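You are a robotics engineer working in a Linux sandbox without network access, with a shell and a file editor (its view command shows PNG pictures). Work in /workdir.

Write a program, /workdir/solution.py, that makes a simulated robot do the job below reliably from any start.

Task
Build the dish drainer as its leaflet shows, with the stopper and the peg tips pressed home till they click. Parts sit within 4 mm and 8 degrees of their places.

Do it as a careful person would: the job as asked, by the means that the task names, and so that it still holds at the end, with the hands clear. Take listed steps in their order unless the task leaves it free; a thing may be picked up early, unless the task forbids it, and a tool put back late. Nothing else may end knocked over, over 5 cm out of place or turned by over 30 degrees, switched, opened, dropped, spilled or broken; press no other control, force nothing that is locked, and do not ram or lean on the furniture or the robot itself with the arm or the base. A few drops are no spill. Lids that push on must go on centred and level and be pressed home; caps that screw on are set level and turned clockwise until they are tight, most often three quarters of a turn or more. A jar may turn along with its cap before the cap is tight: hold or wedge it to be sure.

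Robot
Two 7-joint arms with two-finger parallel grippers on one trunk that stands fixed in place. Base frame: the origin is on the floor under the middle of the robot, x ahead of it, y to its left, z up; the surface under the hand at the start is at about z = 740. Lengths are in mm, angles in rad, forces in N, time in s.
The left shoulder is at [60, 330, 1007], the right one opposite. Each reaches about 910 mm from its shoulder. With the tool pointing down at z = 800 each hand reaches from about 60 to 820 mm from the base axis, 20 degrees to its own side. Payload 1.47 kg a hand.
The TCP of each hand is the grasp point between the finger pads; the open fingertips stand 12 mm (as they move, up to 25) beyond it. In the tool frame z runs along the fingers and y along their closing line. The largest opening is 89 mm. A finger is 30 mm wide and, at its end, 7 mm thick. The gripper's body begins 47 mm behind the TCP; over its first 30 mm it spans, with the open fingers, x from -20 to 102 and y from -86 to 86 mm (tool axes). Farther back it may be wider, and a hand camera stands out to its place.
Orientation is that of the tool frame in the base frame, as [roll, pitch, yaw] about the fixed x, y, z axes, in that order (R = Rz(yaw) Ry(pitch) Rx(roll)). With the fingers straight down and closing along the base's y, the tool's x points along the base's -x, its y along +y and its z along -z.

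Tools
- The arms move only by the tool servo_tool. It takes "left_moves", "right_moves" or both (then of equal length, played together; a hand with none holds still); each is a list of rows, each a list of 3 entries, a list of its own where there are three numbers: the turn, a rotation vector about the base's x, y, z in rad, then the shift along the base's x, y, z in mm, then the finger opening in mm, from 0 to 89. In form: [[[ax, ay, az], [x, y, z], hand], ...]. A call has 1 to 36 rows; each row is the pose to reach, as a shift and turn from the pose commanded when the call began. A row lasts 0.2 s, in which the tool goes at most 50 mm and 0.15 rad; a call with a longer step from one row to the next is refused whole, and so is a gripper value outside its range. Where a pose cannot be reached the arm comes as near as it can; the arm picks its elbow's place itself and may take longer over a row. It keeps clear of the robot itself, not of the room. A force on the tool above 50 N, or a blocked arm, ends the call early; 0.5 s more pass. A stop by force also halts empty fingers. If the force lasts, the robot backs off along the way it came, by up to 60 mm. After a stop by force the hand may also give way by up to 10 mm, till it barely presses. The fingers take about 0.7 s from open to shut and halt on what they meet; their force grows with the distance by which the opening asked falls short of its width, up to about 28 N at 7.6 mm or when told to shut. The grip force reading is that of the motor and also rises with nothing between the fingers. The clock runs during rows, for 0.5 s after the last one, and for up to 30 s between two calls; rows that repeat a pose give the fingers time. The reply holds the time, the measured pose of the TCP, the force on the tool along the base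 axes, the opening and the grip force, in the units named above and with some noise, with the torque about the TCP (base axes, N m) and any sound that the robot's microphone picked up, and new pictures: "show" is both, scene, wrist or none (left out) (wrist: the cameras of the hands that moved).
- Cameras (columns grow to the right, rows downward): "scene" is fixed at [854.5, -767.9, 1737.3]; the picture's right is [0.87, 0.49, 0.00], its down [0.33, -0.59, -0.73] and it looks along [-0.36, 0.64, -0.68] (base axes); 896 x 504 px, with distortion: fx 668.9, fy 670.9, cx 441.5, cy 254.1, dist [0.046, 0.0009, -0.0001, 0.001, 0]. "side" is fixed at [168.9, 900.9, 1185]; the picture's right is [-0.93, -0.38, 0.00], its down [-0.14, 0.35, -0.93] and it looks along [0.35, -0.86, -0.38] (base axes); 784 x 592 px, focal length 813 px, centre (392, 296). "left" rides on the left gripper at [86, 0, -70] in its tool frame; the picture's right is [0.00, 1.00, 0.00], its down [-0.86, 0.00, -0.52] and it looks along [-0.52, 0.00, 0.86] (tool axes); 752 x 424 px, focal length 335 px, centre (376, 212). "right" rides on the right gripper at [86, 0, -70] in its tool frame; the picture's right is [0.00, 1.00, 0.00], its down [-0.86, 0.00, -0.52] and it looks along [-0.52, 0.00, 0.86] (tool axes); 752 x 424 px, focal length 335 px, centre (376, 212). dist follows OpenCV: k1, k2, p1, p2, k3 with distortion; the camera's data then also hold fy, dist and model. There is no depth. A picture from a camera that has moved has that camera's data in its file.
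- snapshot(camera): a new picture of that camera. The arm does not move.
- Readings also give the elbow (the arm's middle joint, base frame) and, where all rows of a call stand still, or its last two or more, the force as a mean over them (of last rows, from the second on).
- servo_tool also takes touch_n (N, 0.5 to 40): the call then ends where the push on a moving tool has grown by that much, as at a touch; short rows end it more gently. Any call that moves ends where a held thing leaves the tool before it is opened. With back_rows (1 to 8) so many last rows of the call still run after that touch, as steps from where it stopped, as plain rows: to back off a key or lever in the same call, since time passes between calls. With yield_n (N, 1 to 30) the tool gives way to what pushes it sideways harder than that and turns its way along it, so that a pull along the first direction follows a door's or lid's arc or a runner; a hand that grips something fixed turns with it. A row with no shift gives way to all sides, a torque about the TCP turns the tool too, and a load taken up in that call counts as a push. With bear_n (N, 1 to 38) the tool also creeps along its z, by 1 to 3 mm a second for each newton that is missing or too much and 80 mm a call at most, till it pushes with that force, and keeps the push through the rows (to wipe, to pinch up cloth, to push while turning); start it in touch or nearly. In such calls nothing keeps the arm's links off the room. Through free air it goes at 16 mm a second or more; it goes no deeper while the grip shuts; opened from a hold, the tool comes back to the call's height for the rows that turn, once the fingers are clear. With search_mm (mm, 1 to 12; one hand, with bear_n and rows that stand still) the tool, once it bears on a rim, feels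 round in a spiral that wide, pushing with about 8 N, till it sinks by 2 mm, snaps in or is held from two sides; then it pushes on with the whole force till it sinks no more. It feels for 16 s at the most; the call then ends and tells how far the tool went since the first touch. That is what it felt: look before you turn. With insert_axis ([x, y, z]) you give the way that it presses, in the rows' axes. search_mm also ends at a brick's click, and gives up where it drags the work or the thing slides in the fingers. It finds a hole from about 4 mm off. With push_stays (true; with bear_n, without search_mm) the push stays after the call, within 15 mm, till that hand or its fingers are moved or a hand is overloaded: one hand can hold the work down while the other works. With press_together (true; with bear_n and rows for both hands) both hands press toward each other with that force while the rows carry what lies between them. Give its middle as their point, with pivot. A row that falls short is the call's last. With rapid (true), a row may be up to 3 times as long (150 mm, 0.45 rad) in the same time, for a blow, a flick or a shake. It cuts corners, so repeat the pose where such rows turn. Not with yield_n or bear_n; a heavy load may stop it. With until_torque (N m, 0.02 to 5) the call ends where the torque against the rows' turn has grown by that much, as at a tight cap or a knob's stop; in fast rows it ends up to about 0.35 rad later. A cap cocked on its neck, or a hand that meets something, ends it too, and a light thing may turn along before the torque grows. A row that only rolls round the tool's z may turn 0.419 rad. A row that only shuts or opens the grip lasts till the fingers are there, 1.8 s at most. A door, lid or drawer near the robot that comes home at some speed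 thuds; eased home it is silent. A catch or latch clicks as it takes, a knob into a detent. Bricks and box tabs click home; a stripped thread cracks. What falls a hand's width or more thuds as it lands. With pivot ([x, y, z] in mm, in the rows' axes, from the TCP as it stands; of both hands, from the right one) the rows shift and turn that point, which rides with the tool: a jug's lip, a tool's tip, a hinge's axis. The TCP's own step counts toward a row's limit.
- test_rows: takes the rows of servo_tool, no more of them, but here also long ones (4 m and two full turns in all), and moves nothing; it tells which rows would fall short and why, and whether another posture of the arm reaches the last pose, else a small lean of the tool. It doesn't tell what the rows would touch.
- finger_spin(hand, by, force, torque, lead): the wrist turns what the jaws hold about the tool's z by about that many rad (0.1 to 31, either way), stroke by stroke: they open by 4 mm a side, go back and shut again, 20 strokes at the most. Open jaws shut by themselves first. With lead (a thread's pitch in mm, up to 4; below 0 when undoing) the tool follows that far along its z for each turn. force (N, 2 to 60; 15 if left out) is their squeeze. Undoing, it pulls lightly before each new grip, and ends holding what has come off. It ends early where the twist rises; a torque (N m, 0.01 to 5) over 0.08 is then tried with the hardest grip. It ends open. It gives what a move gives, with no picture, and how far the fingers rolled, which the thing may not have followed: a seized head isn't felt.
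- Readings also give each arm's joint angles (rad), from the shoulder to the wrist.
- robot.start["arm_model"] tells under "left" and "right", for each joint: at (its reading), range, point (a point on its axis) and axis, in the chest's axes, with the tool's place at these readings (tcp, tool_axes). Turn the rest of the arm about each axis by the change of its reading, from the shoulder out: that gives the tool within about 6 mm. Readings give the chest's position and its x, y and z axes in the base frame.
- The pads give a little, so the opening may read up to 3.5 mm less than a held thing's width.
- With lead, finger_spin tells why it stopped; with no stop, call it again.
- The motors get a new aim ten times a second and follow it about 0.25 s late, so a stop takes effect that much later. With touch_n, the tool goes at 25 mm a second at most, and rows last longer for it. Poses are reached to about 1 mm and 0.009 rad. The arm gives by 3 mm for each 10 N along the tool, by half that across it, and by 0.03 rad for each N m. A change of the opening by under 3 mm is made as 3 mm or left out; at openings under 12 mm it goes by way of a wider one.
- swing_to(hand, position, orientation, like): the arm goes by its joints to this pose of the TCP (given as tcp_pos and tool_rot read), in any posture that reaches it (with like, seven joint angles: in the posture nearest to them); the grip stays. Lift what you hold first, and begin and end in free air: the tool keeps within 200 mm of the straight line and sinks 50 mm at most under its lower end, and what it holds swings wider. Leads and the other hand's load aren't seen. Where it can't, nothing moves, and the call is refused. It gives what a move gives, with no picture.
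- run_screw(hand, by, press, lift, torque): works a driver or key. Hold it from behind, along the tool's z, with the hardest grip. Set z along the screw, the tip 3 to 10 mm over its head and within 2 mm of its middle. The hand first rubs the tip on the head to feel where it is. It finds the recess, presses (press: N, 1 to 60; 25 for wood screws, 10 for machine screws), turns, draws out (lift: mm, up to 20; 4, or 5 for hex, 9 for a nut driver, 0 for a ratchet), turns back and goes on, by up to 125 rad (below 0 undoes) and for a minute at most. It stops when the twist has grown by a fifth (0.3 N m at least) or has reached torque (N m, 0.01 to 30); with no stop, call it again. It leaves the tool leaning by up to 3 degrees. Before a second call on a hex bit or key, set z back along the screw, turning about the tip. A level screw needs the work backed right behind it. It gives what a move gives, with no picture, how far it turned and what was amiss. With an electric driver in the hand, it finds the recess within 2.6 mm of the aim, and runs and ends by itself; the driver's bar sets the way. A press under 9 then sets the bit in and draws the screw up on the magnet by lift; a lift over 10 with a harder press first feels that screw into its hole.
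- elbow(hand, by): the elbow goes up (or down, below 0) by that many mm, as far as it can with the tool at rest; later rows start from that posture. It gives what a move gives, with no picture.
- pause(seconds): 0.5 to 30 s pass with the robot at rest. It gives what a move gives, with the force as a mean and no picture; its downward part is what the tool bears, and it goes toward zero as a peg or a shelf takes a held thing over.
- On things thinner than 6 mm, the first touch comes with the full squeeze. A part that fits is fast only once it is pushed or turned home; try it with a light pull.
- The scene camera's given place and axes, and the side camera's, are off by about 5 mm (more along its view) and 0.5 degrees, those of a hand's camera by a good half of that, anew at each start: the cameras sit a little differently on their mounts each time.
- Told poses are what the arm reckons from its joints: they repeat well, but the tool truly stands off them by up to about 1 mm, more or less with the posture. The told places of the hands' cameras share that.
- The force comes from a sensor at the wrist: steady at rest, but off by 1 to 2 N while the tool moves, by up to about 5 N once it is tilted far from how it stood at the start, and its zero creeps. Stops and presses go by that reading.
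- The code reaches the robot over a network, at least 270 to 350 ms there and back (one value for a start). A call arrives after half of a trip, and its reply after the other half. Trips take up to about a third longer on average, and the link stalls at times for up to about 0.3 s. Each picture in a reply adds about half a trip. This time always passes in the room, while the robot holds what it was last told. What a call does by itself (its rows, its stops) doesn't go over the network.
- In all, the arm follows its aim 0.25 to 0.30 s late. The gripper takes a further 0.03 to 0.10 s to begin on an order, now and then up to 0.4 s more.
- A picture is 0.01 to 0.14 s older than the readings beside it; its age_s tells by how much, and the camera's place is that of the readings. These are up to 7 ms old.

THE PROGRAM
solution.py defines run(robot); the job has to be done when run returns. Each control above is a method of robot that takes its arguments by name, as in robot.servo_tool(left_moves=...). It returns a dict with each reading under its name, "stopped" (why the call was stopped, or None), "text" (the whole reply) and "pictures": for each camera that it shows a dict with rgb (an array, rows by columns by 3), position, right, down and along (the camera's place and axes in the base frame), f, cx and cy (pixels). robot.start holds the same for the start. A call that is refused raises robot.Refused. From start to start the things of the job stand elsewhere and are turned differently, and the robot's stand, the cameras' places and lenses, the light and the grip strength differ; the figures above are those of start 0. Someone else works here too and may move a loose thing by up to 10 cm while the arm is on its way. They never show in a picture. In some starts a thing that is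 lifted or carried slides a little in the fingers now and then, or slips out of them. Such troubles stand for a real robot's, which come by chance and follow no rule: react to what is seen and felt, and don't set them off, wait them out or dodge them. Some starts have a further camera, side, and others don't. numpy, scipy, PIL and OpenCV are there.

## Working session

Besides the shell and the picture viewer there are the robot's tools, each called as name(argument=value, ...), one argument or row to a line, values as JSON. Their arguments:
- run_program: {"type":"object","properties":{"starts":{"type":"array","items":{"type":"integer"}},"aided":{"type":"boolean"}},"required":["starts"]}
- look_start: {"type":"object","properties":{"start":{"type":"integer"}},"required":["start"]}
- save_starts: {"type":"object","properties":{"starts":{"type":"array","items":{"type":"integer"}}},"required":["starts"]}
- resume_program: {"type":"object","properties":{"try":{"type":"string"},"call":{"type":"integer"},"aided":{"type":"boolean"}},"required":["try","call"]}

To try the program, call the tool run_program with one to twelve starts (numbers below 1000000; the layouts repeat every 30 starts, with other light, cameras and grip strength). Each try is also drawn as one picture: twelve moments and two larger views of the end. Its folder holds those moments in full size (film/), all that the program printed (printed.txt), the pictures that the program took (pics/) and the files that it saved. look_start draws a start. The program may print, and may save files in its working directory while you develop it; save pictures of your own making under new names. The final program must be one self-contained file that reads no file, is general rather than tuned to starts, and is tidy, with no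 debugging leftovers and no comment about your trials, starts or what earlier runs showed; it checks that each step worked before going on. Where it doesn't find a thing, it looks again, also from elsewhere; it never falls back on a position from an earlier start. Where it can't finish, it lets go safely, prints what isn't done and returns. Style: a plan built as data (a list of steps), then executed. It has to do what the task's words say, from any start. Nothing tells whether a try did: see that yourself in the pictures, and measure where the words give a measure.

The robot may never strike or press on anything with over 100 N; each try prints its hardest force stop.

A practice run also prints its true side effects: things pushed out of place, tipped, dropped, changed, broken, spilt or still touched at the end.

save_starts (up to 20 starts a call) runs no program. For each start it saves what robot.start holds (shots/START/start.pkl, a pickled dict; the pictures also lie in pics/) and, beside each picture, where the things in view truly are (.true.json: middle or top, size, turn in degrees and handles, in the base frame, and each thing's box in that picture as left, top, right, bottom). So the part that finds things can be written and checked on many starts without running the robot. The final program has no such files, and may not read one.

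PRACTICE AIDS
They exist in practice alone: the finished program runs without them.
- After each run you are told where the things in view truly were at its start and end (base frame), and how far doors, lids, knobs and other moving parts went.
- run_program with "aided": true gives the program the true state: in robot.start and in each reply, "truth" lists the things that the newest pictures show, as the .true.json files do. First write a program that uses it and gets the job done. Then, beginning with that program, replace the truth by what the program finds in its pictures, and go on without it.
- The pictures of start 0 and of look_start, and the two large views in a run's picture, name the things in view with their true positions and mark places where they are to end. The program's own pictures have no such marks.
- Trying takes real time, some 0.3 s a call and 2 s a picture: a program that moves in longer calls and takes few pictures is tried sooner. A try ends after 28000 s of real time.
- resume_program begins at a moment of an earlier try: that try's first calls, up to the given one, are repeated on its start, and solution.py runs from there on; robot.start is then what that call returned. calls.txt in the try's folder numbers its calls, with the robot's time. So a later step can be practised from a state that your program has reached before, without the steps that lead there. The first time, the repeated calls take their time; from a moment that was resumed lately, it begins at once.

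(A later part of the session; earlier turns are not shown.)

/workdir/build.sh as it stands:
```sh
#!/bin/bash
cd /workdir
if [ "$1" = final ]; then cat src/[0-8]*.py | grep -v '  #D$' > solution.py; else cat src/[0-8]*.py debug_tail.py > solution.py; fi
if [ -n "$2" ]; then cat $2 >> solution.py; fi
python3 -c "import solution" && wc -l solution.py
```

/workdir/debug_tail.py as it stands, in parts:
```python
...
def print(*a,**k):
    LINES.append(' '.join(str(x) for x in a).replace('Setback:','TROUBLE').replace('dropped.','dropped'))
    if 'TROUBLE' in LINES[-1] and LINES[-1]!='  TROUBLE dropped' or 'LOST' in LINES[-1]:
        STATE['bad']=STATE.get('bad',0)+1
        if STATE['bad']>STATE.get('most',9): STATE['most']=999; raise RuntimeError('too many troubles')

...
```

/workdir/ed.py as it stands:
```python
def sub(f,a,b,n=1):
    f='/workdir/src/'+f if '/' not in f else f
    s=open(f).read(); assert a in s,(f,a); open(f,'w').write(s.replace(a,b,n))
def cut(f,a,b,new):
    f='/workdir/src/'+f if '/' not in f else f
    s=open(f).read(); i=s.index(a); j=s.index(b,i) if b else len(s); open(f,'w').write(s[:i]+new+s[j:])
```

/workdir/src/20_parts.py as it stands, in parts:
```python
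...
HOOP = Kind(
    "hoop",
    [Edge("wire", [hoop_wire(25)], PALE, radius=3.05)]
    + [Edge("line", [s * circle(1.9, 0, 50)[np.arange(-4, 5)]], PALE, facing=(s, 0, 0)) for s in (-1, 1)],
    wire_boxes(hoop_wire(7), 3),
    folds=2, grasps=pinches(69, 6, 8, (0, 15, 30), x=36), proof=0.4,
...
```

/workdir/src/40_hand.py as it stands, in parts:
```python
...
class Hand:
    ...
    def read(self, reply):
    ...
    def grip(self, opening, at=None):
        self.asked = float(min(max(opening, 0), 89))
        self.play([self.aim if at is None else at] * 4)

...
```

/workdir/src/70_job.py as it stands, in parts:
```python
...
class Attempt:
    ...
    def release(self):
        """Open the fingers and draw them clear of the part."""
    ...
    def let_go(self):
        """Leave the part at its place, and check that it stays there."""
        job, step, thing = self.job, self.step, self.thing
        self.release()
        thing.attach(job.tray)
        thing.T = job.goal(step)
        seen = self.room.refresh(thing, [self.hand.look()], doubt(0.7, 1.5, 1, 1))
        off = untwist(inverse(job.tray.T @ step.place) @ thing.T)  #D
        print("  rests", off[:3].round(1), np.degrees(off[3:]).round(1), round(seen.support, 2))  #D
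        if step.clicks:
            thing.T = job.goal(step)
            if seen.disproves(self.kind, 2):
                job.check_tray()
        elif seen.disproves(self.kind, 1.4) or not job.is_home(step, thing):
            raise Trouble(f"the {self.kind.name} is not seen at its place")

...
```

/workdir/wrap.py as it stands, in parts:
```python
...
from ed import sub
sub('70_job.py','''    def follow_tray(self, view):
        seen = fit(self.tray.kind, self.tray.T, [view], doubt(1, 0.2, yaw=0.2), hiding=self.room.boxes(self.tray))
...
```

View /workdir/runs/046_start64/film.png

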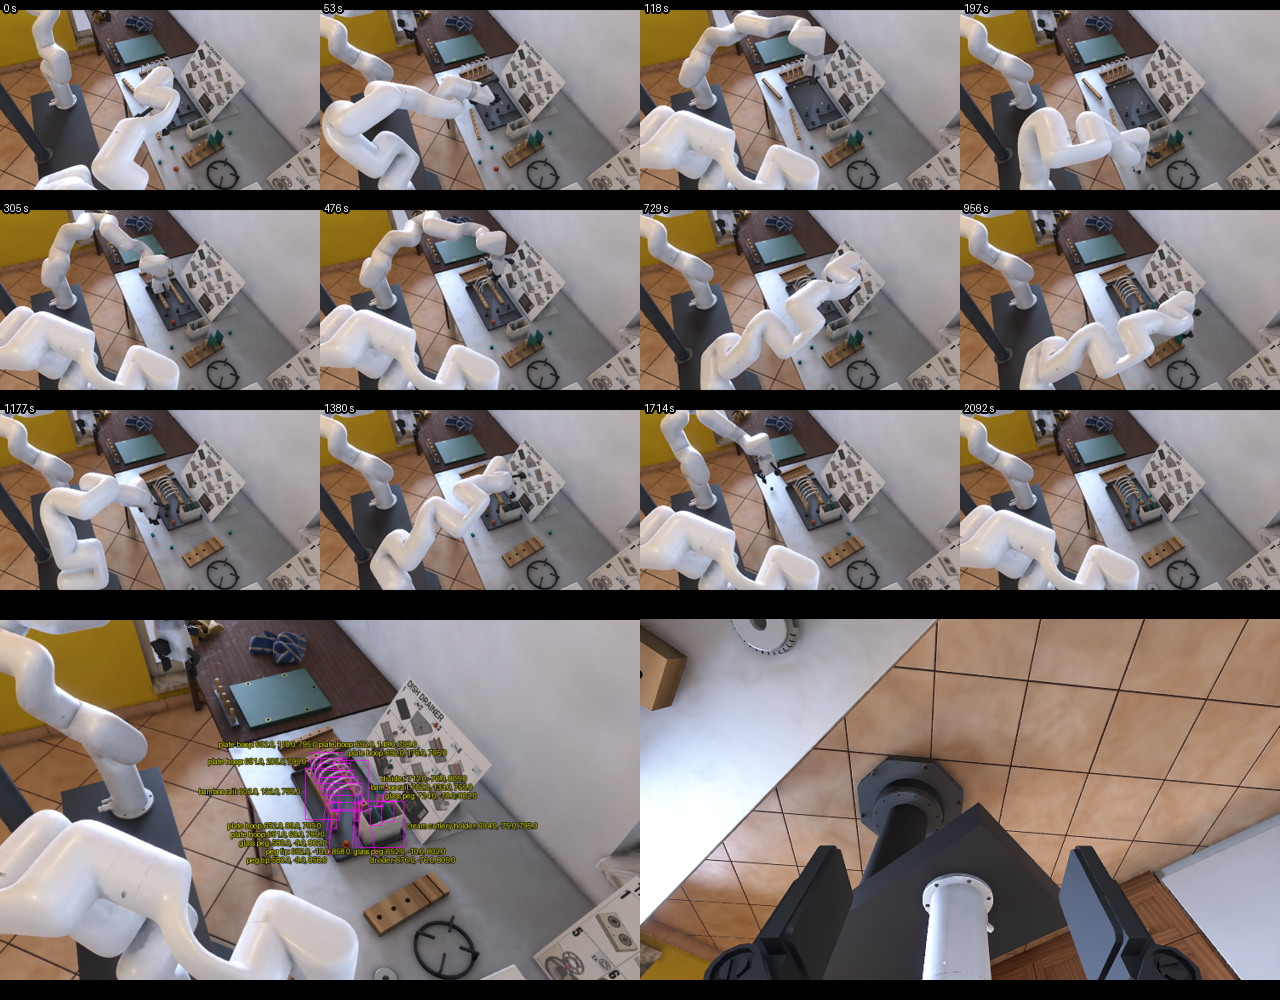

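```bash
cd /workdir; ls runs/046_start63; ls runs/046_start63/film | head -30; grep -n 'audit\|rests' runs/046_start63/out.txt | head -40; grep -n -A25 '^hoop 2' runs/046_start63/out.txt | cut -c1-170 | head -60
```

```text
calls.txt
film
film.png
log.pkl
out.txt
pics
printed.txt
solution.py
00_0s.png
01_36s.png
02_81s.png
03_111s.png
04_184s.png
05_263s.png
06_364s.png
07_511s.png
08_728s.png
09_855s.png
10_1002s.png
11_1162s.png
31:  rests [-0.3  0.2 -0.6] [ 0.  -0.2 -0. ] 0.97
46:  rests [0.1 0.4 0.4] [-0.3  0.  -0.2] 0.95
61:  rests [0.4 0.1 0.3] [-0.1 -0.   0.2] 0.9
82:  rests [ 0.9  0.6 -0.2] [ 1.9  0.4 -0.2] 0.89
242:  rests [ 0.3  0.5 -0.1] [2.1 0.4 0. ] 0.88
263:  rests [ 0.2 -0.1  0. ] [-2.6  0.3  0.3] 0.87
284:  rests [0.2 0.9 0.1] [ 0.3  0.5 -0.6] 0.9
305:  rests [ 0.2  0.9 -0.1] [ 0.4  0.6 -0.6] 0.88
326:  rests [ 0.2 -0.8 -0. ] [-0.5  0.6  0.3] 0.86
482:  rests [ 0.1 -0.2 -0.4] [-0.8 -0.2  0. ] 0.73
641:  rests [-0.2 -0.3 -1.1] [ 0.2  0.3 -0. ] 0.9
660:  rests [-0.5 -0.1 -0.9] [-0.1  0.2  0.3] 0.92
677:  rests [-0.1 -0.3 -0. ] [ 0.2  0.2 -0. ] 0.97
694:  rests [-0.2 -0.4  0.2] [ 0.1 -0.1 -0. ] 0.98
711:  rests [-0.1  0.  -0. ] [-0.1 -0.1 -0. ] 0.96
730:  rests [-0.2 -0.5  1. ] [-0.  -0.2 -0. ] 0.98
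749:  rests [ 0.  -0.3  0.7] [-0.1 -0.1 -0. ] 0.97
768:  rests [-0.6 -0.9  1.4] [ 0.1 -0.1  0. ] 0.98
770:  audit stopper i 0.94 65 [-0.1 -0.9 -0.3  0.4 -0.2  0. ]
771:  audit rail 1 on 0.87 514 [ 0.9  0.3  0.1  0.1 -0.  -0.2]
772:  audit rail 2 on 0.82 467 [ 0.4 -0.  -0.1 -0.6 -0.3  0. ]
773:  audit hoop 1 in 0.88 347 [ 0.3  0.5  0.4  4.2 -1.  -0.3]
774:  audit hoop 2 in 0.85 352 [ 0.1  0.3  0.3  4.4 -0.1 -0.3]
775:  audit hoop 3 in 0.87 407 [-0.1 -0.2  0.2 -2.5 -0.2 -0.2]
776:  audit hoop 4 in 0.87 411 [ 0.3  0.7 -0.2  0.5  0.4 -0.7]
777:  audit hoop 5 in 0.85 403 [ 0.   0.6 -0.5  0.4 -0.1 -0.6]
778:  audit hoop 6 in 0.87 414 [ 0.2  0.1 -1.  -0.2  0.3 -0.4]
779:  audit cutlery h 0.74 901 [ 0.1 -0.3 -0.1 -0.6 -0.2 -0.3]
780:  audit divider 1 0.61 233 [ 0.2 -0.2 -0.6  0.1 -0.6  0. ]
781:  audit divider 2 0.67 189 [-0.3 -0.2 -0.9  0.1 -0.6  0.3]
782:  audit peg 1 in  0.93 95 [ 0.1 -0.3 -0.1  0.2  0.2 -0. ]
783:  audit peg 2 in  0.97 71 [-0.  -0.5  0.2 -0.   0.  -0. ]
784:  audit peg 3 in  0.92 83 [-0.3 -0.3  0.   0.4  0.1  0. ]
785:  audit tip 1 on  0.83 131 [-0.1  0.2  0.4  0.2  0.   0. ]
786:  audit tip 2 on  0.86 132 [-0.1 -0.1  0.1  0.2 -0.2  0. ]
787:  audit tip 3 on  0.9 130 [-0.3  0.3  0.5 -0.3 -0.1 -0. ]
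83:hoop 2 in the rails
84-  pick left usual [ 36.    0.   93.7   0.  180. ] 4.5 -91 
85-    #177 fit hoop rack [505.2 322.3 739.8  -0.7   0. ] d=[ 0.  -0.3 -0. ] [0. 0. 0.] sup 0.90 e 0.88 n 542 confirm<approach
86-    #177 fit hoop      [451.5 323.  743.9 -90.7   2.1] d=[-0.1  0.3  0. ] [-2.1 -0.1 -0. ] sup 0.84 e 0.80 n 152 confirm<approach
87-    #180 fit hoop rack [505.5 322.4 739.9  -0.8   0. ] d=[0.3 0.1 0. ] [ 0.   0.  -0.1] sup 0.90 e 0.87 n 534 confirm<pick
88-    #180 fit hoop      [451.7 323.1 743.9 -90.8   2.1] d=[ 0.  -0.2 -0. ] [-0.1  0.   0. ] sup 0.75 e 0.75 n 227 confirm<pick
89-  gripped 5.9 [ 0.3 -0.2  0.4]
90-    #187 fit tray      [501.5  13.8 740.7 -89.7   0. ] d=[ 0.6 -0.   0.2] [ 0. -0. -0.] sup 0.84 e 0.85 n 387 fit_tray<follow_tray<measure
91-    #187 fit rail      [551.8  82.  745.6 -89.8   0.5] d=[-0.1 -0.3  0.1] [0.1 0.  0.2] sup 0.95 e 0.94 n 315 measure<line_up
92-    #187 fit rail      [451.6  81.5 745.2 -89.7   0.3] d=[-0.1 -0.1  0.2] [-0.  0.  0.] sup 0.95 e 0.96 n 180 measure<line_up
93-    #187 fit hoop      [505.4 125.4 788.6   0.5   1.1] d=[ 3.8 -0.2 -1.5] [-0.  -1.5  0.1] sup 0.65 e 0.49 n 148 <genexpr><fit_held<measure
94-    #187 fit hoop      [505.3 125.4 788.6   0.5   1. ] d=[ 3.7 -0.1 -1.5] [-0.  -1.4  0.1] sup 0.65 e 0.43 n 148 <genexpr><fit_held<measure
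95-    #192 fit tray      [501.9  15.1 740.7 -89.8   0. ] d=[-1.3  0.4 -0. ] [ 0.  -0.  -0.1] sup 0.96 e 0.96 n 89 fit_tray<view_from_aside<measure_afresh
96-    #196 fit hoop      [530.2 126.  808.8   0.3  16.8] d=[-2.   0.1  0.8] [ 0.1  0.8 -0. ] sup 0.48 e 0.66 n 268 measure_afresh<put<handle
97-    #196 fit hoop      [521.2 125.7 807.3   0.6  12.3] d=[-6.1 -0.2 -0.3] [0.  2.3 0.2] sup 0.53 e 0.59 n 274 measure_afresh<put<handle
98-    #196 fit hoop      [515.4 125.6 808.5   0.5   8.6] d=[-6.6 -0.2 -0. ] [-0.1  3.   0.2] sup 0.59 e 0.55 n 254 measure_afresh<put<handle
99-    #196 fit hoop      [514.8 125.6 807.3   0.6   7.7] d=[-2.5 -0.2 -3.2] [-0.1  0.9  0.2] sup 0.61 e 0.57 n 259 measure_afresh<put<handle
100-    #196 fit hoop      [513.  125.7 808.7   0.4   6.3] d=[ 1.1 -0.1 -3.6] [-0.1 -0.7  0. ] sup 0.59 e 0.50 n 220 measure_afresh<put<handle
101-    #196 fit hoop      [508.9 125.7 809.2   0.4   3.5] d=[ 2.1 -0.1 -4.5] [-0.1 -1.   0. ] sup 0.61 e 0.58 n 215 measure_afresh<put<handle
102-    #196 fit hoop      [502.2 125.6 809.4   0.5   0.4] d=[ 0.5 -0.2 -6. ] [-0.1 -0.8  0.1] sup 0.66 e 0.57 n 206 measure_afresh<put<handle
103-    #196 fit hoop      [501.3 125.6 813.3   0.5   1. ] d=[ 4.8 -0.1 -3.9] [-0.1 -2.4  0.1] sup 0.62 e 0.58 n 210 measure_afresh<put<handle
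104-    #196 fit hoop      [492.3 125.6 816.3   0.5   5.2] d=[ 0.6 -0.  -3.4] [-0.  -1.2  0.2] sup 0.55 e 0.55 n 215 measure_afresh<put<handle
105-    #196 fit hoop      [492.2 125.6 816.6   0.5   6.4] d=[ 5.5 -0.  -4.9] [-0.  -3.   0.2] sup 0.53 e 0.52 n 212 measure_afresh<put<handle
106-    #196 fit hoop      [488.4 125.6 817.    0.5   8.7] d=[ 6.9 -0.  -6.7] [-0.  -3.7  0.2] sup 0.51 e 0.50 n 208 measure_afresh<put<handle
107-    #196 fit hoop      [480.4 125.2 825.9   0.4  14.2] d=[ 2.2 -0.4 -1.6] [-0.1 -1.2  0.1] sup 0.41 e 0.55 n 174 measure_afresh<put<handle
108-    #196 fit hoop      [478.2 125.  826.5   0.4  16.1] d=[ 5.  -0.5 -3.4] [-0.1 -2.3  0. ] sup 0.39 e 0.55 n 162 measure_afresh<put<handle
```

```bash
cd /workdir; cat > t40.py <<'EOF'
import glob,re,sys,numpy as np
rows=[]
for d in sorted(glob.glob('runs/0[34]*')):
    try: L=open(d+'/out.txt').read().split('\n')
    except: continue
    if int(d[5:8])<int(sys.argv[1]): continue
    cur=None; rest={}; af={}; aud={}; touch={}
    for l in L:
        m=re.match(r'hoop (\d) in',l)
        if m: cur=int(m[1]); af[cur]=0
        elif l and l[0]!=' ': cur=None
        if cur and 'afresh' in l and 'fit' not in l: af[cur]=1
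        if cur and l.startswith('  rests'): rest[cur]=[float(x) for x in re.findall(r'-?\d+\.\d*',l)]
        if cur and l.startswith('  touch at'): touch[cur]=[float(x) for x in re.findall(r'-?\d+\.\d*',l)]
        m=re.match(r'  audit hoop (\d) in \S+ \d+ \[(.*)\]',l)
        if m: aud[int(m[1])]=[float(x) for x in m[2].split()]
    if len(aud)==6 and len(rest)==6:
        print(d[5:], ' '.join('%5.1f>%4.1f%s'%(rest[k][3],aud[k][3],'a' if af[k] else ' ') for k in range(1,7)))
        rows+=[(rest[k][3],aud[k][3],af[k],aud[k][1]) for k in range(1,7)]
rows=np.array(rows); a=np.abs(rows[:,1])
print(len(a),np.histogram(a,[0,.5,1,1.5,2,2.5,3,3.5,4,4.5,5,9]))
EOF
python3 t40.py 38
```

```text
038_start35   0.3> 0.3    0.5> 0.3   -1.6> 0.1    0.4> 0.2    0.5> 0.1   -0.3>-0.4 
038_start37   0.7> 0.9    1.6> 2.1    0.8> 0.7    3.1> 3.3    0.4> 0.5a   0.5> 0.5 
038_start50   0.2>-0.6    0.4>-0.3    0.2>-0.0   -3.2>-4.4    0.3> 0.2    2.2> 2.8 
038_start51   0.6> 0.3a   0.5> 0.3    1.9> 0.1   -1.7>-1.7a   0.3> 0.1    0.3> 0.1 
038_start57   0.4> 0.1    2.1> 3.2    0.4> 0.4   -1.6> 2.9    3.0> 4.1    0.4> 0.1 
038_start58  -0.2> 0.1   -0.0> 0.3   -0.3> 0.0   -0.2> 0.1    2.5> 0.3   -0.1> 0.0 
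039_start30   0.5> 0.4    0.4> 0.4    0.5> 0.7    2.1> 0.4    0.4> 0.3    1.9> 0.2 
039_start31   0.1>-0.0    0.1> 0.1   -2.1>-3.1    0.3> 0.1    0.0>-0.2    0.2>-0.0 
039_start32  -0.3>-0.1   -0.4>-0.1    1.4> 0.4a   1.1> 0.3a  -0.4>-0.1a  -0.6>-0.2a
039_start33  -0.3> 0.1   -0.2>-0.1   -0.2> 0.3   -0.3>-0.2   -0.4>-0.2   -0.2>-0.2 
039_start55   0.0>-0.6    0.0>-0.2    0.0> 0.0    2.4> 0.2   -0.1>-0.0    2.1> 2.4a
039_start59  -1.9>-1.9    0.1> 0.2    2.7> 3.0a   0.1> 0.1    0.1> 0.1    0.1>-0.0 
040_start34  -2.2>-1.8    0.2> 0.2   -2.3>-0.0    2.3> 3.4a   0.1>-0.1a   0.4>-0.1 
040_start36  -0.0>-0.4    0.5>-0.1   -0.2>-0.2   -0.1>-0.2    0.0>-0.2a  -0.0>-0.3 
040_start40  -0.2>-0.4a  -0.4>-0.9a  -0.3>-0.4a  -0.2> 0.4a   0.1>-0.1    0.2>-0.4 
040_start41   2.5>-0.2    3.7> 4.0    4.3> 4.3    0.6>-0.0    0.6>-0.1    0.6>-0.5a
041_start39  -1.1> 0.4    0.3> 0.2    0.4> 0.3    0.3> 0.4    0.3> 0.3a   0.2> 0.4 
041_start41   0.0>-0.6    1.9>-0.6   -0.0>-0.6    3.6> 3.2    2.6> 2.7    0.2>-0.8 
041_start42   0.4> 0.6    1.7> 0.4    3.4> 0.3    2.2> 0.3   -0.2>-0.1a  -0.1>-0.1 
041_start43   0.3> 0.4    0.1> 0.0    0.1>-0.0    0.2> 0.2   -0.0> 0.0   -0.0> 0.0 
041_start44   2.1> 2.4    1.9> 0.5    0.3> 0.4    0.2> 0.2    0.2> 0.0    0.0>-0.1 
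041_start45   0.5> 0.3    0.4> 0.4    0.6> 0.1    0.6> 0.2    0.4>-0.1    0.6> 0.0 
042_start43   2.0> 1.8    2.2>-0.1    0.2>-0.2    0.2>-0.3    0.4>-0.2a   2.6> 3.0 
042_start46   2.7>-0.2   -2.4>-3.4   -3.1>-4.3    0.1>-0.2    0.0>-0.3a   2.1> 1.6 
042_start47   0.1> 0.1    0.1> 0.1    2.2> 2.7a   0.2> 0.0    2.3> 3.4    2.3> 2.7 
042_start48   0.0>-0.1    0.2>-0.3    0.0>-0.0   -2.0>-2.9   -0.1> 0.2   -0.1>-0.0 
042_start49   0.0>-0.3a   0.1>-0.3    0.1>-0.5    0.4>-0.1a   3.0> 3.4   -0.1>-0.4 
042_start52   0.5> 0.2   -0.3>-0.2    0.4>-0.0    2.1> 2.5    0.4>-0.0    2.2> 2.6 
046_start60  -2.1> 0.4    0.0> 0.4a   1.0> 0.7   -1.9>-1.8    2.8> 3.5    2.3> 3.0 
046_start61  -0.2> 0.1   -0.3> 0.2   -0.4> 0.2    2.8> 0.3    0.4> 0.2    2.3> 3.1 
046_start62  -1.6> 0.2    3.2> 2.7   -0.1> 0.4    0.2> 0.2a  -0.1>-0.0    0.1>-0.0 
046_start63   1.9> 4.2    2.1> 4.4a  -2.6>-2.5    0.3> 0.5    0.4> 0.4   -0.5>-0.2 
046_start64   0.3> 0.4    0.3> 0.2   -1.8>-2.0    0.5> 0.1a   0.2> 0.1    0.3> 0.0a
046_start65   3.8> 3.8    0.1>-0.1    0.4> 0.1    0.6> 0.1a  -1.9>-3.5    0.3> 0.0 
204 (array([144,  18,   0,   6,   4,  10,  12,   3,   7,   0,   0]), array([0. , 0.5, 1. , 1.5, 2. , 2.5, 3. , 3.5, 4. , 4.5, 5. , 9. ]))
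```

```bash
cd /workdir; cat > t41.py <<'EOF'
import glob,re,sys,numpy as np
rows=[]
num=lambda l:[float(x) for x in re.findall(r'-?\d+\.\d*',l)]
for d in sorted(glob.glob('runs/0[34]*')):
    try: L=open(d+'/out.txt').read().split('\n')
    except: continue
    if int(d[5:8])<int(sys.argv[1]): continue
    cur=None
    for l in L:
        m=re.match(r'hoop (\d) in',l)
        if m: cur=dict(run=d[5:],k=int(m[1]),af=0,pressed=0)
        elif l and l[0]!=' ': cur=None
        if not cur: continue
        if l.startswith('  pick'): cur['pick']=num(l); cur['hand']=l.split()[1]; cur['head']=l.split()[-1]
        if l.startswith('  afresh'): cur['af']=1
        if l.startswith('  pressed'): cur['pressed']=1
        if l.startswith('  touch at'): cur['touch']=num(l)
        if l.startswith('  gripped'): cur['grip']=num(l)
        if 'fit hoop ' in l and 'confirm<pick' in l: cur['lean0']=num(l)[4]
        if 'fit hoop ' in l and 'fit_held' in l: cur['held']=num(l)
        if l.startswith('  rests') and 'touch' in cur: cur['rest']=num(l); rows.append(cur)
rows.sort(key=lambda r:-abs(r['rest'][3]))
for r in rows[:36]+rows[-24:]:
    print(r['run'],r['k'],r['hand'][0],r['head'],'af',r['af'],'pr',r['pressed'],'lean',r['rest'][3],'touch',r['touch'],'lean0',r.get('lean0'),'tilt',r['pick'][4])
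EOF
python3 t41.py 41
```

```text
046_start65 1 l 87 af 0 pr 0 lean 3.8 touch [0.1, -0.2, 0.2, 0.7, -0.1, 0.2] lean0 2.0 tilt 180.0
041_start41 4 l 88 af 0 pr 0 lean 3.6 touch [0.4, -0.2, -0.1, 0.8, -0.5, 0.5] lean0 3.1 tilt 180.0
041_start42 3 l 87 af 0 pr 0 lean 3.4 touch [-0.5, -0.3, -0.2, 0.4, 0.6, 0.1] lean0 2.2 tilt 180.0
046_start62 2 l -98 af 0 pr 0 lean 3.2 touch [-0.3, -0.3, -0.3, 0.6, 0.2, -0.0] lean0 1.7 tilt 180.0
042_start46 3 l 96 af 0 pr 0 lean -3.1 touch [-0.3, 0.1, -0.1, 0.4, -0.2, -0.6] lean0 2.5 tilt 180.0
042_start49 5 l 93 af 0 pr 0 lean 3.0 touch [0.6, -0.1, 0.4, 1.0, 0.5, -0.5] lean0 0.1 tilt 180.0
046_start60 5 l 94 af 0 pr 0 lean 2.8 touch [0.5, -1.4, -0.1, 0.6, -0.3, -0.1] lean0 2.7 tilt 180.0
046_start61 4 l 80 af 0 pr 0 lean 2.8 touch [-0.5, 0.8, 0.5, 0.3, -0.3, -0.4] lean0 2.4 tilt 180.0
042_start46 1 l 96 af 0 pr 0 lean 2.7 touch [0.5, -0.1, -0.2, 0.6, 0.6, 0.0] lean0 2.1 tilt 180.0
041_start41 5 l 88 af 0 pr 0 lean 2.6 touch [0.4, -0.6, 0.2, 1.1, -0.3, -0.3] lean0 4.4 tilt 180.0
042_start43 6 l 90 af 0 pr 0 lean 2.6 touch [0.5, -1.0, 0.1, 0.9, -0.5, -0.2] lean0 2.4 tilt 180.0
046_start63 3 l -91 af 0 pr 0 lean -2.6 touch [-0.3, -0.2, -0.6, 0.8, 0.1, -0.1] lean0 2.3 tilt 180.0
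042_start46 2 l 96 af 0 pr 0 lean -2.4 touch [0.4, 0.2, 0.2, 0.8, 0.2, -0.6] lean0 2.1 tilt 180.0
042_start47 5 l 88 af 0 pr 0 lean 2.3 touch [1.1, 0.0, 0.1, 0.9, 0.5, -0.2] lean0 2.1 tilt 180.0
042_start47 6 l 88 af 0 pr 0 lean 2.3 touch [0.9, 0.1, -0.4, 0.7, 0.3, -0.2] lean0 0.1 tilt 180.0
046_start60 6 l 93 af 0 pr 0 lean 2.3 touch [0.3, -0.4, 0.3, 1.0, -0.0, -0.1] lean0 0.1 tilt 180.0
046_start61 6 l 80 af 0 pr 0 lean 2.3 touch [0.4, 1.2, 0.0, 0.2, -0.2, -1.0] lean0 0.2 tilt 180.0
041_start42 4 l 87 af 0 pr 0 lean 2.2 touch [0.2, -0.2, -0.3, 0.5, 0.2, -0.7] lean0 2.2 tilt 180.0
042_start43 2 l 91 af 0 pr 0 lean 2.2 touch [0.6, -0.1, -0.5, 0.2, 0.4, -0.5] lean0 0.0 tilt 180.0
042_start47 3 l 88 af 1 pr 0 lean 2.2 touch [0.1, 0.4, -0.3, 0.8, 0.8, -0.5] lean0 3.0 tilt 180.0
042_start52 6 l 88 af 0 pr 0 lean 2.2 touch [0.9, -0.3, -0.6, 0.7, 0.5, -0.0] lean0 2.9 tilt 180.0
041_start44 1 l -85 af 0 pr 0 lean 2.1 touch [-0.6, -0.7, -0.2, 1.5, 0.2, -0.3] lean0 1.6 tilt 180.0
042_start46 6 l 95 af 0 pr 0 lean 2.1 touch [1.2, 1.1, 0.2, 0.4, 0.3, -0.8] lean0 0.2 tilt 180.0
042_start52 4 l 88 af 0 pr 0 lean 2.1 touch [0.4, -0.1, -0.6, 0.5, -0.3, -0.2] lean0 2.2 tilt 180.0
046_start60 1 l 94 af 0 pr 0 lean -2.1 touch [0.3, -0.8, 0.0, 1.1, -0.1, -0.2] lean0 2.4 tilt 180.0
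046_start63 2 l -91 af 1 pr 0 lean 2.1 touch [-0.3, -0.7, -0.3, 1.2, 0.6, -0.1] lean0 2.1 tilt 180.0
042_start43 1 l 91 af 0 pr 0 lean 2.0 touch [0.1, -0.5, -0.2, 1.2, 0.5, -0.2] lean0 1.9 tilt 180.0
042_start48 4 l 80 af 0 pr 0 lean -2.0 touch [-0.0, 0.5, -0.1, 0.4, 0.1, -1.0] lean0 2.2 tilt 180.0
041_start41 2 l 88 af 0 pr 0 lean 1.9 touch [-0.7, -0.7, 0.3, 1.4, -0.6, -0.5] lean0 2.6 tilt 180.0
041_start44 2 l -85 af 0 pr 0 lean 1.9 touch [-0.1, -0.2, -0.2, 0.5, 0.5, -0.1] lean0 2.0 tilt 180.0
046_start60 4 l 94 af 0 pr 0 lean -1.9 touch [-0.1, -1.0, 0.2, 1.0, 0.1, 0.3] lean0 3.0 tilt 180.0
046_start63 1 l -91 af 0 pr 0 lean 1.9 touch [0.8, -0.6, 0.2, 1.5, -0.4, -0.3] lean0 2.2 tilt 180.0
046_start65 5 l -94 af 0 pr 0 lean -1.9 touch [-0.5, -0.2, -0.2, 0.2, 0.5, -0.9] lean0 2.6 tilt 180.0
046_start64 3 l -83 af 0 pr 0 lean -1.8 touch [-0.4, -0.8, -0.4, 0.0, 0.3, -0.8] lean0 2.4 tilt 180.0
041_start42 2 l 87 af 0 pr 0 lean 1.7 touch [-0.5, -0.5, 0.0, 0.7, 0.6, -0.8] lean0 2.3 tilt 180.0
046_start62 1 l -98 af 0 pr 0 lean -1.6 touch [0.7, -0.8, -0.1, 1.1, -0.4, 0.3] lean0 1.7 tilt 180.0
041_start43 2 l 91 af 0 pr 0 lean 0.1 touch [-0.1, -0.6, 0.4, 1.1, -0.2, 0.3] lean0 1.7 tilt 180.0
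041_start43 3 l 91 af 0 pr 0 lean 0.1 touch [0.1, -1.0, 0.4, 1.2, 0.8, -0.8] lean0 1.8 tilt 180.0
042_start46 4 l 96 af 0 pr 0 lean 0.1 touch [0.3, 0.5, 0.3, 0.1, 0.0, 0.3] lean0 3.0 tilt 180.0
042_start47 1 l 88 af 0 pr 0 lean 0.1 touch [0.6, 0.0, -0.2, 0.6, 0.5, -0.2] lean0 2.2 tilt 180.0
042_start47 2 l 88 af 0 pr 0 lean 0.1 touch [0.8, 0.1, -0.1, 0.8, 0.6, -0.1] lean0 2.8 tilt 180.0
042_start48 5 l 80 af 0 pr 0 lean -0.1 touch [0.3, 0.4, 0.0, 0.4, -0.1, -0.7] lean0 0.3 tilt 180.0
042_start48 6 l 80 af 0 pr 0 lean -0.1 touch [0.5, 0.6, -0.5, 0.6, -0.4, -0.9] lean0 0.3 tilt 180.0
042_start49 2 l 94 af 0 pr 0 lean 0.1 touch [0.3, -0.3, 0.4, 0.5, -0.4, 0.1] lean0 2.7 tilt 180.0
042_start49 3 l 93 af 0 pr 0 lean 0.1 touch [-0.0, -0.3, 0.5, 0.9, 0.3, 0.6] lean0 2.7 tilt 180.0
042_start49 6 l 93 af 0 pr 0 lean -0.1 touch [0.5, -0.1, 0.1, 0.5, 0.5, -0.1] lean0 0.3 tilt 180.0
046_start62 3 l -98 af 0 pr 0 lean -0.1 touch [-0.8, -0.6, -1.1, 0.5, 0.6, -0.3] lean0 1.6 tilt 180.0
046_start62 5 l -98 af 0 pr 0 lean -0.1 touch [-0.1, -0.8, -0.4, 0.8, 0.1, -0.5] lean0 3.2 tilt 180.0
046_start62 6 l -98 af 0 pr 0 lean 0.1 touch [0.2, -1.0, -0.5, 0.7, 0.0, -0.4] lean0 3.2 tilt 180.0
046_start65 2 l 87 af 0 pr 0 lean 0.1 touch [0.6, -0.6, 0.6, 0.9, 0.5, -0.3] lean0 2.0 tilt 180.0
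041_start41 1 l 88 af 0 pr 0 lean 0.0 touch [-0.5, -0.8, 0.1, 1.1, -0.2, 0.4] lean0 2.5 tilt 180.0
041_start41 3 l 88 af 0 pr 0 lean -0.0 touch [-0.4, -0.2, 0.0, 0.3, 0.2, -0.5] lean0 2.7 tilt 180.0
041_start43 5 l 91 af 0 pr 0 lean -0.0 touch [0.5, -0.3, 0.2, 1.1, 0.1, -0.3] lean0 2.6 tilt 180.0
041_start43 6 l 90 af 0 pr 0 lean -0.0 touch [0.1, -0.5, -0.1, 1.0, -0.2, -0.3] lean0 3.5 tilt 180.0
041_start44 6 l -85 af 0 pr 0 lean 0.0 touch [-0.2, -0.5, -0.1, 1.1, 0.2, -0.2] lean0 2.8 tilt 180.0
042_start46 5 l 96 af 1 pr 0 lean 0.0 touch [-1.3, 0.6, -0.4, 0.6, 0.5, 0.1] lean0 0.2 tilt 180.0
042_start48 1 l 81 af 0 pr 0 lean 0.0 touch [0.6, 0.5, -0.1, 0.5, 0.2, -0.3] lean0 1.8 tilt 180.0
042_start48 3 l 80 af 0 pr 0 lean 0.0 touch [-0.1, 0.3, 0.3, 0.4, -0.1, -0.7] lean0 2.2 tilt 180.0
042_start49 1 l 94 af 1 pr 0 lean 0.0 touch [-1.1, 0.8, 0.5, 0.5, 0.9, -0.1] lean0 2.6 tilt 180.0
046_start60 2 l 94 af 1 pr 0 lean 0.0 touch [-0.7, -0.2, -0.2, 0.8, 0.8, -0.1] lean0 2.5 tilt 180.0
```

```bash
cd /workdir; cat > e.py <<'EOF'
from ed import *
sub('70_job.py','''        """Leave the part at its place, and check that it stays there."""
        job, step, thing = self.job, self.step, self.thing
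        self.release()
''','''        """Leave the part at its place, and check that it stays there.

        A hoop has play in its holes, so barely open fingers keep it upright while it comes to rest.
        """
        job, step, thing = self.job, self.step, self.thing
        if self.kind is HOOP and self.grasp.usual:
            for _ in range(2):
                self.hand.grip(self.grasp.width + 2.2)
                print("  steadied", self.hand.opening, self.hand.force)  #D
        self.release()
''')
EOF
python3 e.py; ./build.sh
```

```text
2354 solution.py
```

run_program(
  starts=[66,67,68,69,70,71],
)

```text
start 66: the program ran to its end; ended at 1239 s after 616 calls; force stops 0; side effects: none; picture: runs/047_start66/film.png
truly, at the start (base frame, mm): bamboo rail middle [411.0, 364.0, 750.0], turned -121.0 degrees; bamboo rail middle [434.0, 38.0, 750.0], turned -85.0 degrees; plate hoop middle [514.0, 401.0, 794.0], turned 0.0 degrees; plate hoop middle [550.0, 401.0, 794.0], turned 0.0 degrees; plate hoop middle [586.0, 401.0, 794.0], turned 0.0 degrees; plate hoop middle [622.0, 401.0, 794.0], turned 0.0 degrees; plate hoop middle [658.0, 401.0, 794.0], turned 0.0 degrees; plate hoop middle [694.0, 401.0, 794.0], turned 0.0 degrees; glass peg middle [537.0, -174.0, 801.0], turned 113.0 degrees; glass peg middle [496.0, -191.0, 801.0], turned 113.0 degrees; glass peg middle [454.0, -209.0, 801.0], turned 113.0 degrees; cream cutlery holder middle [873.0, -119.0, 790.0], turned 36.0 degrees; divider middle [577.0, -157.0, 800.0], turned -67.0 degrees; divider middle [619.0, -139.0, 800.0], turned -67.0 degrees; peg tip middle [392.0, -230.0, 750.0], turned -32.0 degrees; peg tip middle [679.0, -143.0, 750.0], turned -90.0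 degrees
truly, at the end (base frame, mm): bamboo rail middle [652.0, 182.0, 755.0], turned 90.0 degrees; bamboo rail middle [552.0, 182.0, 755.0], turned -90.0 degrees; plate hoop middle [601.0, 254.0, 795.0], turned -90.0 degrees; plate hoop middle [602.0, 225.0, 795.0], turned -90.0 degrees; plate hoop middle [602.0, 196.0, 795.0], turned -90.0 degrees; plate hoop middle [602.0, 170.0, 795.0], turned -90.0 degrees; plate hoop middle [602.0, 138.0, 795.0], turned -90.0 degrees; plate hoop middle [603.0, 110.0, 795.0], turned -90.0 degrees; glass peg middle [530.0, 40.0, 802.0], turned 137.0 degrees; glass peg middle [602.0, 40.0, 802.0], turned 168.0 degrees; glass peg middle [674.0, 40.0, 802.0], turned 152.0 degrees; cream cutlery holder middle [644.0, -26.0, 795.0], turned 89.0 degrees; divider middle [662.0, -27.0, 805.0], turned -91.0 degrees; divider middle [626.0, -26.0, 805.0], turned 88.0 degrees; peg tip middle [674.0, 40.0, 858.0], turned 30.0 degrees; peg tip middle [602.0, 40.0, 858.0], turned -106.0 degrees
 cpu 126.9 calls 616 undone [] 0 troubles

start 67: the program ran to its end; ended at 1183 s after 588 calls; force stops 0; side effects: none; picture: runs/047_start67/film.png
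truly, at the start (base frame, mm): bamboo rail middle [255.0, 272.0, 750.0], turned -82.0 degrees; bamboo rail middle [298.0, 39.0, 750.0], turned -82.0 degrees; plate hoop middle [347.0, 400.0, 794.0], turned -1.0 degrees; plate hoop middle [383.0, 399.0, 794.0], turned -1.0 degrees; plate hoop middle [419.0, 398.0, 794.0], turned -1.0 degrees; plate hoop middle [455.0, 397.0, 794.0], turned -1.0 degrees; plate hoop middle [491.0, 397.0, 794.0], turned -1.0 degrees; plate hoop middle [527.0, 396.0, 794.0], turned -1.0 degrees; glass peg middle [452.0, -225.0, 801.0], turned 90.0 degrees; glass peg middle [407.0, -225.0, 801.0], turned 90.0 degrees; glass peg middle [362.0, -225.0, 801.0], turned 90.0 degrees; cream cutlery holder middle [477.0, -127.0, 790.0], turned 69.0 degrees; divider middle [496.0, -225.0, 800.0], turned -90.0 degrees; divider middle [541.0, -225.0, 800.0], turned -90.0 degrees; peg tip middle [234.0, -70.0, 750.0], turned -70.0 degrees; peg tip middle [354.0, -290.0, 750.0], turned -131.0 degrees
truly, at the end (base frame, mm): bamboo rail middle [502.0, 182.0, 755.0], turned -90.0 degrees; bamboo rail middle [402.0, 183.0, 755.0], turned -90.0 degrees; plate hoop middle [452.0, 255.0, 795.0], turned -90.0 degrees; plate hoop middle [453.0, 227.0, 795.0], turned -90.0 degrees; plate hoop middle [451.0, 197.0, 795.0], turned -91.0 degrees; plate hoop middle [452.0, 168.0, 795.0], turned -90.0 degrees; plate hoop middle [451.0, 140.0, 795.0], turned -90.0 degrees; plate hoop middle [451.0, 110.0, 795.0], turned -90.0 degrees; glass peg middle [380.0, 40.0, 802.0], turned 116.0 degrees; glass peg middle [452.0, 40.0, 802.0], turned 136.0 degrees; glass peg middle [524.0, 40.0, 802.0], turned 153.0 degrees; cream cutlery holder middle [493.0, -26.0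, 795.0], turned 90.0 degrees; divider middle [511.0, -26.0, 805.0], turned -90.0 degrees; divider middle [475.0, -26.0, 805.0], turned -90.0 degrees; peg tip middle [524.0, 40.0, 858.0], turned -4.0 degrees; peg tip middle [452.0, 40.0, 858.0], turned -39.0 degrees
 cpu 110.6 calls 588 undone [] 0 troubles

start 68: the program ran to its end; ended at 1057 s after 553 calls; force stops 0; side effects: none; picture: runs/047_start68/film.png
truly, at the start (base frame, mm): bamboo rail middle [363.0, 242.0, 750.0], turned 58.0 degrees; bamboo rail middle [410.0, 5.0, 750.0], turned -87.0 degrees; plate hoop middle [502.0, 333.0, 794.0], turned -1.0 degrees; plate hoop middle [538.0, 333.0, 794.0], turned -1.0 degrees; plate hoop middle [574.0, 332.0, 794.0], turned -1.0 degrees; plate hoop middle [610.0, 332.0, 794.0], turned -1.0 degrees; plate hoop middle [646.0, 331.0, 794.0], turned -1.0 degrees; plate hoop middle [682.0, 331.0, 794.0], turned -1.0 degrees; glass peg middle [570.0, -310.0, 801.0], turned 89.0 degrees; glass peg middle [525.0, -309.0, 801.0], turned 89.0 degrees; glass peg middle [480.0, -308.0, 801.0], turned 89.0 degrees; cream cutlery holder middle [553.0, -212.0, 790.0], turned -78.0 degrees; divider middle [614.0, -311.0, 800.0], turned -91.0 degrees; divider middle [659.0, -312.0, 800.0], turned -91.0 degrees; peg tip middle [390.0, -130.0, 750.0], turned 64.0 degrees; peg tip middle [435.0, -142.0, 750.0], turned 19.0 degrees
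truly, at the end (base frame, mm): bamboo rail middle [602.0, 132.0, 755.0], turned -90.0 degrees; bamboo rail middle [502.0, 133.0, 755.0], turned -90.0 degrees; plate hoop middle [552.0, 205.0, 795.0], turned -90.0 degrees; plate hoop middle [552.0, 177.0, 795.0], turned -90.0 degrees; plate hoop middle [551.0, 148.0, 795.0], turned -90.0 degrees; plate hoop middle [552.0, 118.0, 795.0], turned -90.0 degrees; plate hoop middle [552.0, 90.0, 795.0], turned -90.0 degrees; plate hoop middle [553.0, 60.0, 795.0], turned -91.0 degrees; glass peg middle [480.0, -10.0, 802.0], turned 119.0 degrees; glass peg middle [552.0, -10.0, 802.0], turned 154.0 degrees; glass peg middle [624.0, -10.0, 802.0], turned 154.0 degrees; cream cutlery holder middle [595.0, -75.0, 795.0], turned -90.0 degrees; divider middle [613.0, -76.0, 805.0], turned -90.0 degrees; divider middle [577.0, -76.0, 805.0], turned -89.0 degrees; peg tip middle [624.0, -10.0, 858.0], turned 56.0 degrees; peg tip middle [552.0, -10.0, 858.0], turned -35.0 degrees
 cpu 96.8 calls 553 undone [] 0 troubles

start 69: the program ran to its end; ended at 1263 s after 614 calls; force stops 0; side effects: none; picture: runs/047_start69/film.png
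truly, at the start (base frame, mm): bamboo rail middle [333.0, 166.0, 750.0], turned 90.0 degrees; bamboo rail middle [265.0, 9.0, 750.0], turned -85.0 degrees; plate hoop middle [437.0, 303.0, 794.0], turned 4.0 degrees; plate hoop middle [473.0, 305.0, 794.0], turned 4.0 degrees; plate hoop middle [509.0, 308.0, 794.0], turned 4.0 degrees; plate hoop middle [545.0, 310.0, 794.0], turned 4.0 degrees; plate hoop middle [581.0, 312.0, 794.0], turned 4.0 degrees; plate hoop middle [617.0, 314.0, 794.0], turned 4.0 degrees; glass peg middle [476.0, -322.0, 801.0], turned 92.0 degrees; glass peg middle [431.0, -324.0, 801.0], turned 92.0 degrees; glass peg middle [386.0, -326.0, 801.0], turned 92.0 degrees; cream cutlery holder middle [590.0, -232.0, 790.0], turned 93.0 degrees; divider middle [520.0, -321.0, 800.0], turned -88.0 degrees; divider middle [565.0, -319.0, 800.0], turned -88.0 degrees; peg tip middle [345.0, -209.0, 750.0], turned -21.0 degrees; peg tip middle [346.0, -110.0, 750.0], turned 165.0 degrees
truly, at the end (base frame, mm): bamboo rail middle [452.0, 83.0, 755.0], turned 90.0 degrees; bamboo rail middle [552.0, 83.0, 755.0], turned -90.0 degrees; plate hoop middle [502.0, 155.0, 795.0], turned 90.0 degrees; plate hoop middle [502.0, 126.0, 795.0], turned 90.0 degrees; plate hoop middle [502.0, 98.0, 795.0], turned 90.0 degrees; plate hoop middle [502.0, 68.0, 795.0], turned 90.0 degrees; plate hoop middle [502.0, 40.0, 795.0], turned 90.0 degrees; plate hoop middle [502.0, 11.0, 795.0], turned 90.0 degrees; glass peg middle [430.0, -60.0, 802.0], turned 120.0 degrees; glass peg middle [502.0, -60.0, 802.0], turned 151.0 degrees; glass peg middle [574.0, -60.0, 802.0], turned 147.0 degrees; cream cutlery holder middle [545.0, -125.0, 795.0], turned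 90.0 degrees; divider middle [563.0, -125.0, 805.0], turned 90.0 degrees; divider middle [527.0, -126.0, 805.0], turned 90.0 degrees; peg tip middle [574.0, -60.0, 858.0], turned -56.0 degrees; peg tip middle [502.0, -60.0, 858.0], turned 106.0 degrees
 cpu 140.8 calls 614 undone [] 0 troubles

start 70: the program ran to its end; ended at 1063 s after 536 calls; force stops 0; side effects: none; picture: runs/047_start70/film.png
truly, at the start (base frame, mm): bamboo rail middle [355.0, 254.0, 750.0], turned -100.0 degrees; bamboo rail middle [372.0, -62.0, 750.0], turned -94.0 degrees; plate hoop middle [501.0, 322.0, 794.0], turned 7.0 degrees; plate hoop middle [537.0, 326.0, 794.0], turned 7.0 degrees; plate hoop middle [572.0, 331.0, 794.0], turned 7.0 degrees; plate hoop middle [608.0, 335.0, 794.0], turned 7.0 degrees; plate hoop middle [644.0, 340.0, 794.0], turned 7.0 degrees; plate hoop middle [680.0, 344.0, 794.0], turned 7.0 degrees; glass peg middle [531.0, -269.0, 801.0], turned 90.0 degrees; glass peg middle [486.0, -269.0, 801.0], turned 90.0 degrees; glass peg middle [441.0, -269.0, 801.0], turned 90.0 degrees; cream cutlery holder middle [627.0, -183.0, 790.0], turned -92.0 degrees; divider middle [575.0, -269.0, 800.0], turned -90.0 degrees; divider middle [620.0, -269.0, 800.0], turned -90.0 degrees; peg tip middle [331.0, 77.0, 750.0], turned 77.0 degrees; peg tip middle [410.0, -203.0, 750.0], turned -91.0 degrees
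truly, at the end (base frame, mm): bamboo rail middle [602.0, 132.0, 755.0], turned -90.0 degrees; bamboo rail middle [502.0, 132.0, 755.0], turned -90.0 degrees; plate hoop middle [552.0, 205.0, 795.0], turned 90.0 degrees; plate hoop middle [552.0, 176.0, 795.0], turned 90.0 degrees; plate hoop middle [552.0, 143.0, 795.0], turned 90.0 degrees; plate hoop middle [551.0, 116.0, 795.0], turned 90.0 degrees; plate hoop middle [552.0, 88.0, 795.0], turned 90.0 degrees; plate hoop middle [551.0, 60.0, 795.0], turned 90.0 degrees; glass peg middle [480.0, -10.0, 802.0], turned 122.0 degrees; glass peg middle [552.0, -10.0, 802.0], turned 133.0 degrees; glass peg middle [624.0, -10.0, 802.0], turned 136.0 degrees; cream cutlery holder middle [595.0, -76.0, 795.0], turned -90.0 degrees; divider middle [613.0, -76.0, 805.0], turned -90.0 degrees; divider middle [577.0, -76.0, 805.0], turned -90.0 degrees; peg tip middle [552.0, -10.0, 858.0], turned 120.0 degrees; peg tip middle [480.0, -10.0, 858.0], turned -43.0 degrees
 cpu 83.6 calls 536 undone [] 0 troubles

start 71: the program ran to its end; ended at 1089 s after 564 calls; force stops 0; side effects: none; picture: runs/047_start71/film.png
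truly, at the start (base frame, mm): bamboo rail middle [319.0, 340.0, 750.0], turned 89.0 degrees; bamboo rail middle [331.0, 1.0, 750.0], turned -83.0 degrees; plate hoop middle [454.0, 424.0, 794.0], turned -2.0 degrees; plate hoop middle [490.0, 422.0, 794.0], turned -2.0 degrees; plate hoop middle [526.0, 421.0, 794.0], turned -2.0 degrees; plate hoop middle [562.0, 419.0, 794.0], turned -2.0 degrees; plate hoop middle [598.0, 418.0, 794.0], turned -2.0 degrees; plate hoop middle [634.0, 416.0, 794.0], turned -2.0 degrees; glass peg middle [502.0, -225.0, 801.0], turned 90.0 degrees; glass peg middle [457.0, -225.0, 801.0], turned 90.0 degrees; glass peg middle [412.0, -225.0, 801.0], turned 90.0 degrees; cream cutlery holder middle [557.0, -130.0, 790.0], turned -80.0 degrees; divider middle [546.0, -225.0, 800.0], turned -90.0 degrees; divider middle [591.0, -225.0, 800.0], turned -90.0 degrees; peg tip middle [332.0, 173.0, 750.0], turned -98.0 degrees; peg tip middle [319.0, -147.0, 750.0], turned 150.0 degrees
truly, at the end (base frame, mm): bamboo rail middle [552.0, 182.0, 755.0], turned 90.0 degrees; bamboo rail middle [452.0, 182.0, 755.0], turned -90.0 degrees; plate hoop middle [501.0, 254.0, 795.0], turned -90.0 degrees; plate hoop middle [501.0, 226.0, 795.0], turned -90.0 degrees; plate hoop middle [501.0, 197.0, 795.0], turned -90.0 degrees; plate hoop middle [502.0, 167.0, 795.0], turned -90.0 degrees; plate hoop middle [502.0, 138.0, 795.0], turned -90.0 degrees; plate hoop middle [502.0, 107.0, 795.0], turned -90.0 degrees; glass peg middle [430.0, 40.0, 802.0], turned 121.0 degrees; glass peg middle [502.0, 40.0, 802.0], turned 129.0 degrees; glass peg middle [574.0, 40.0, 802.0], turned 135.0 degrees; cream cutlery holder middle [545.0, -26.0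, 795.0], turned -90.0 degrees; divider middle [563.0, -26.0, 805.0], turned -90.0 degrees; divider middle [527.0, -26.0, 805.0], turned -90.0 degrees; peg tip middle [502.0, 40.0, 858.0], turned -59.0 degrees; peg tip middle [574.0, 40.0, 858.0], turned -150.0 degrees
 cpu 87.3 calls 564 undone [] 0 troubles
```

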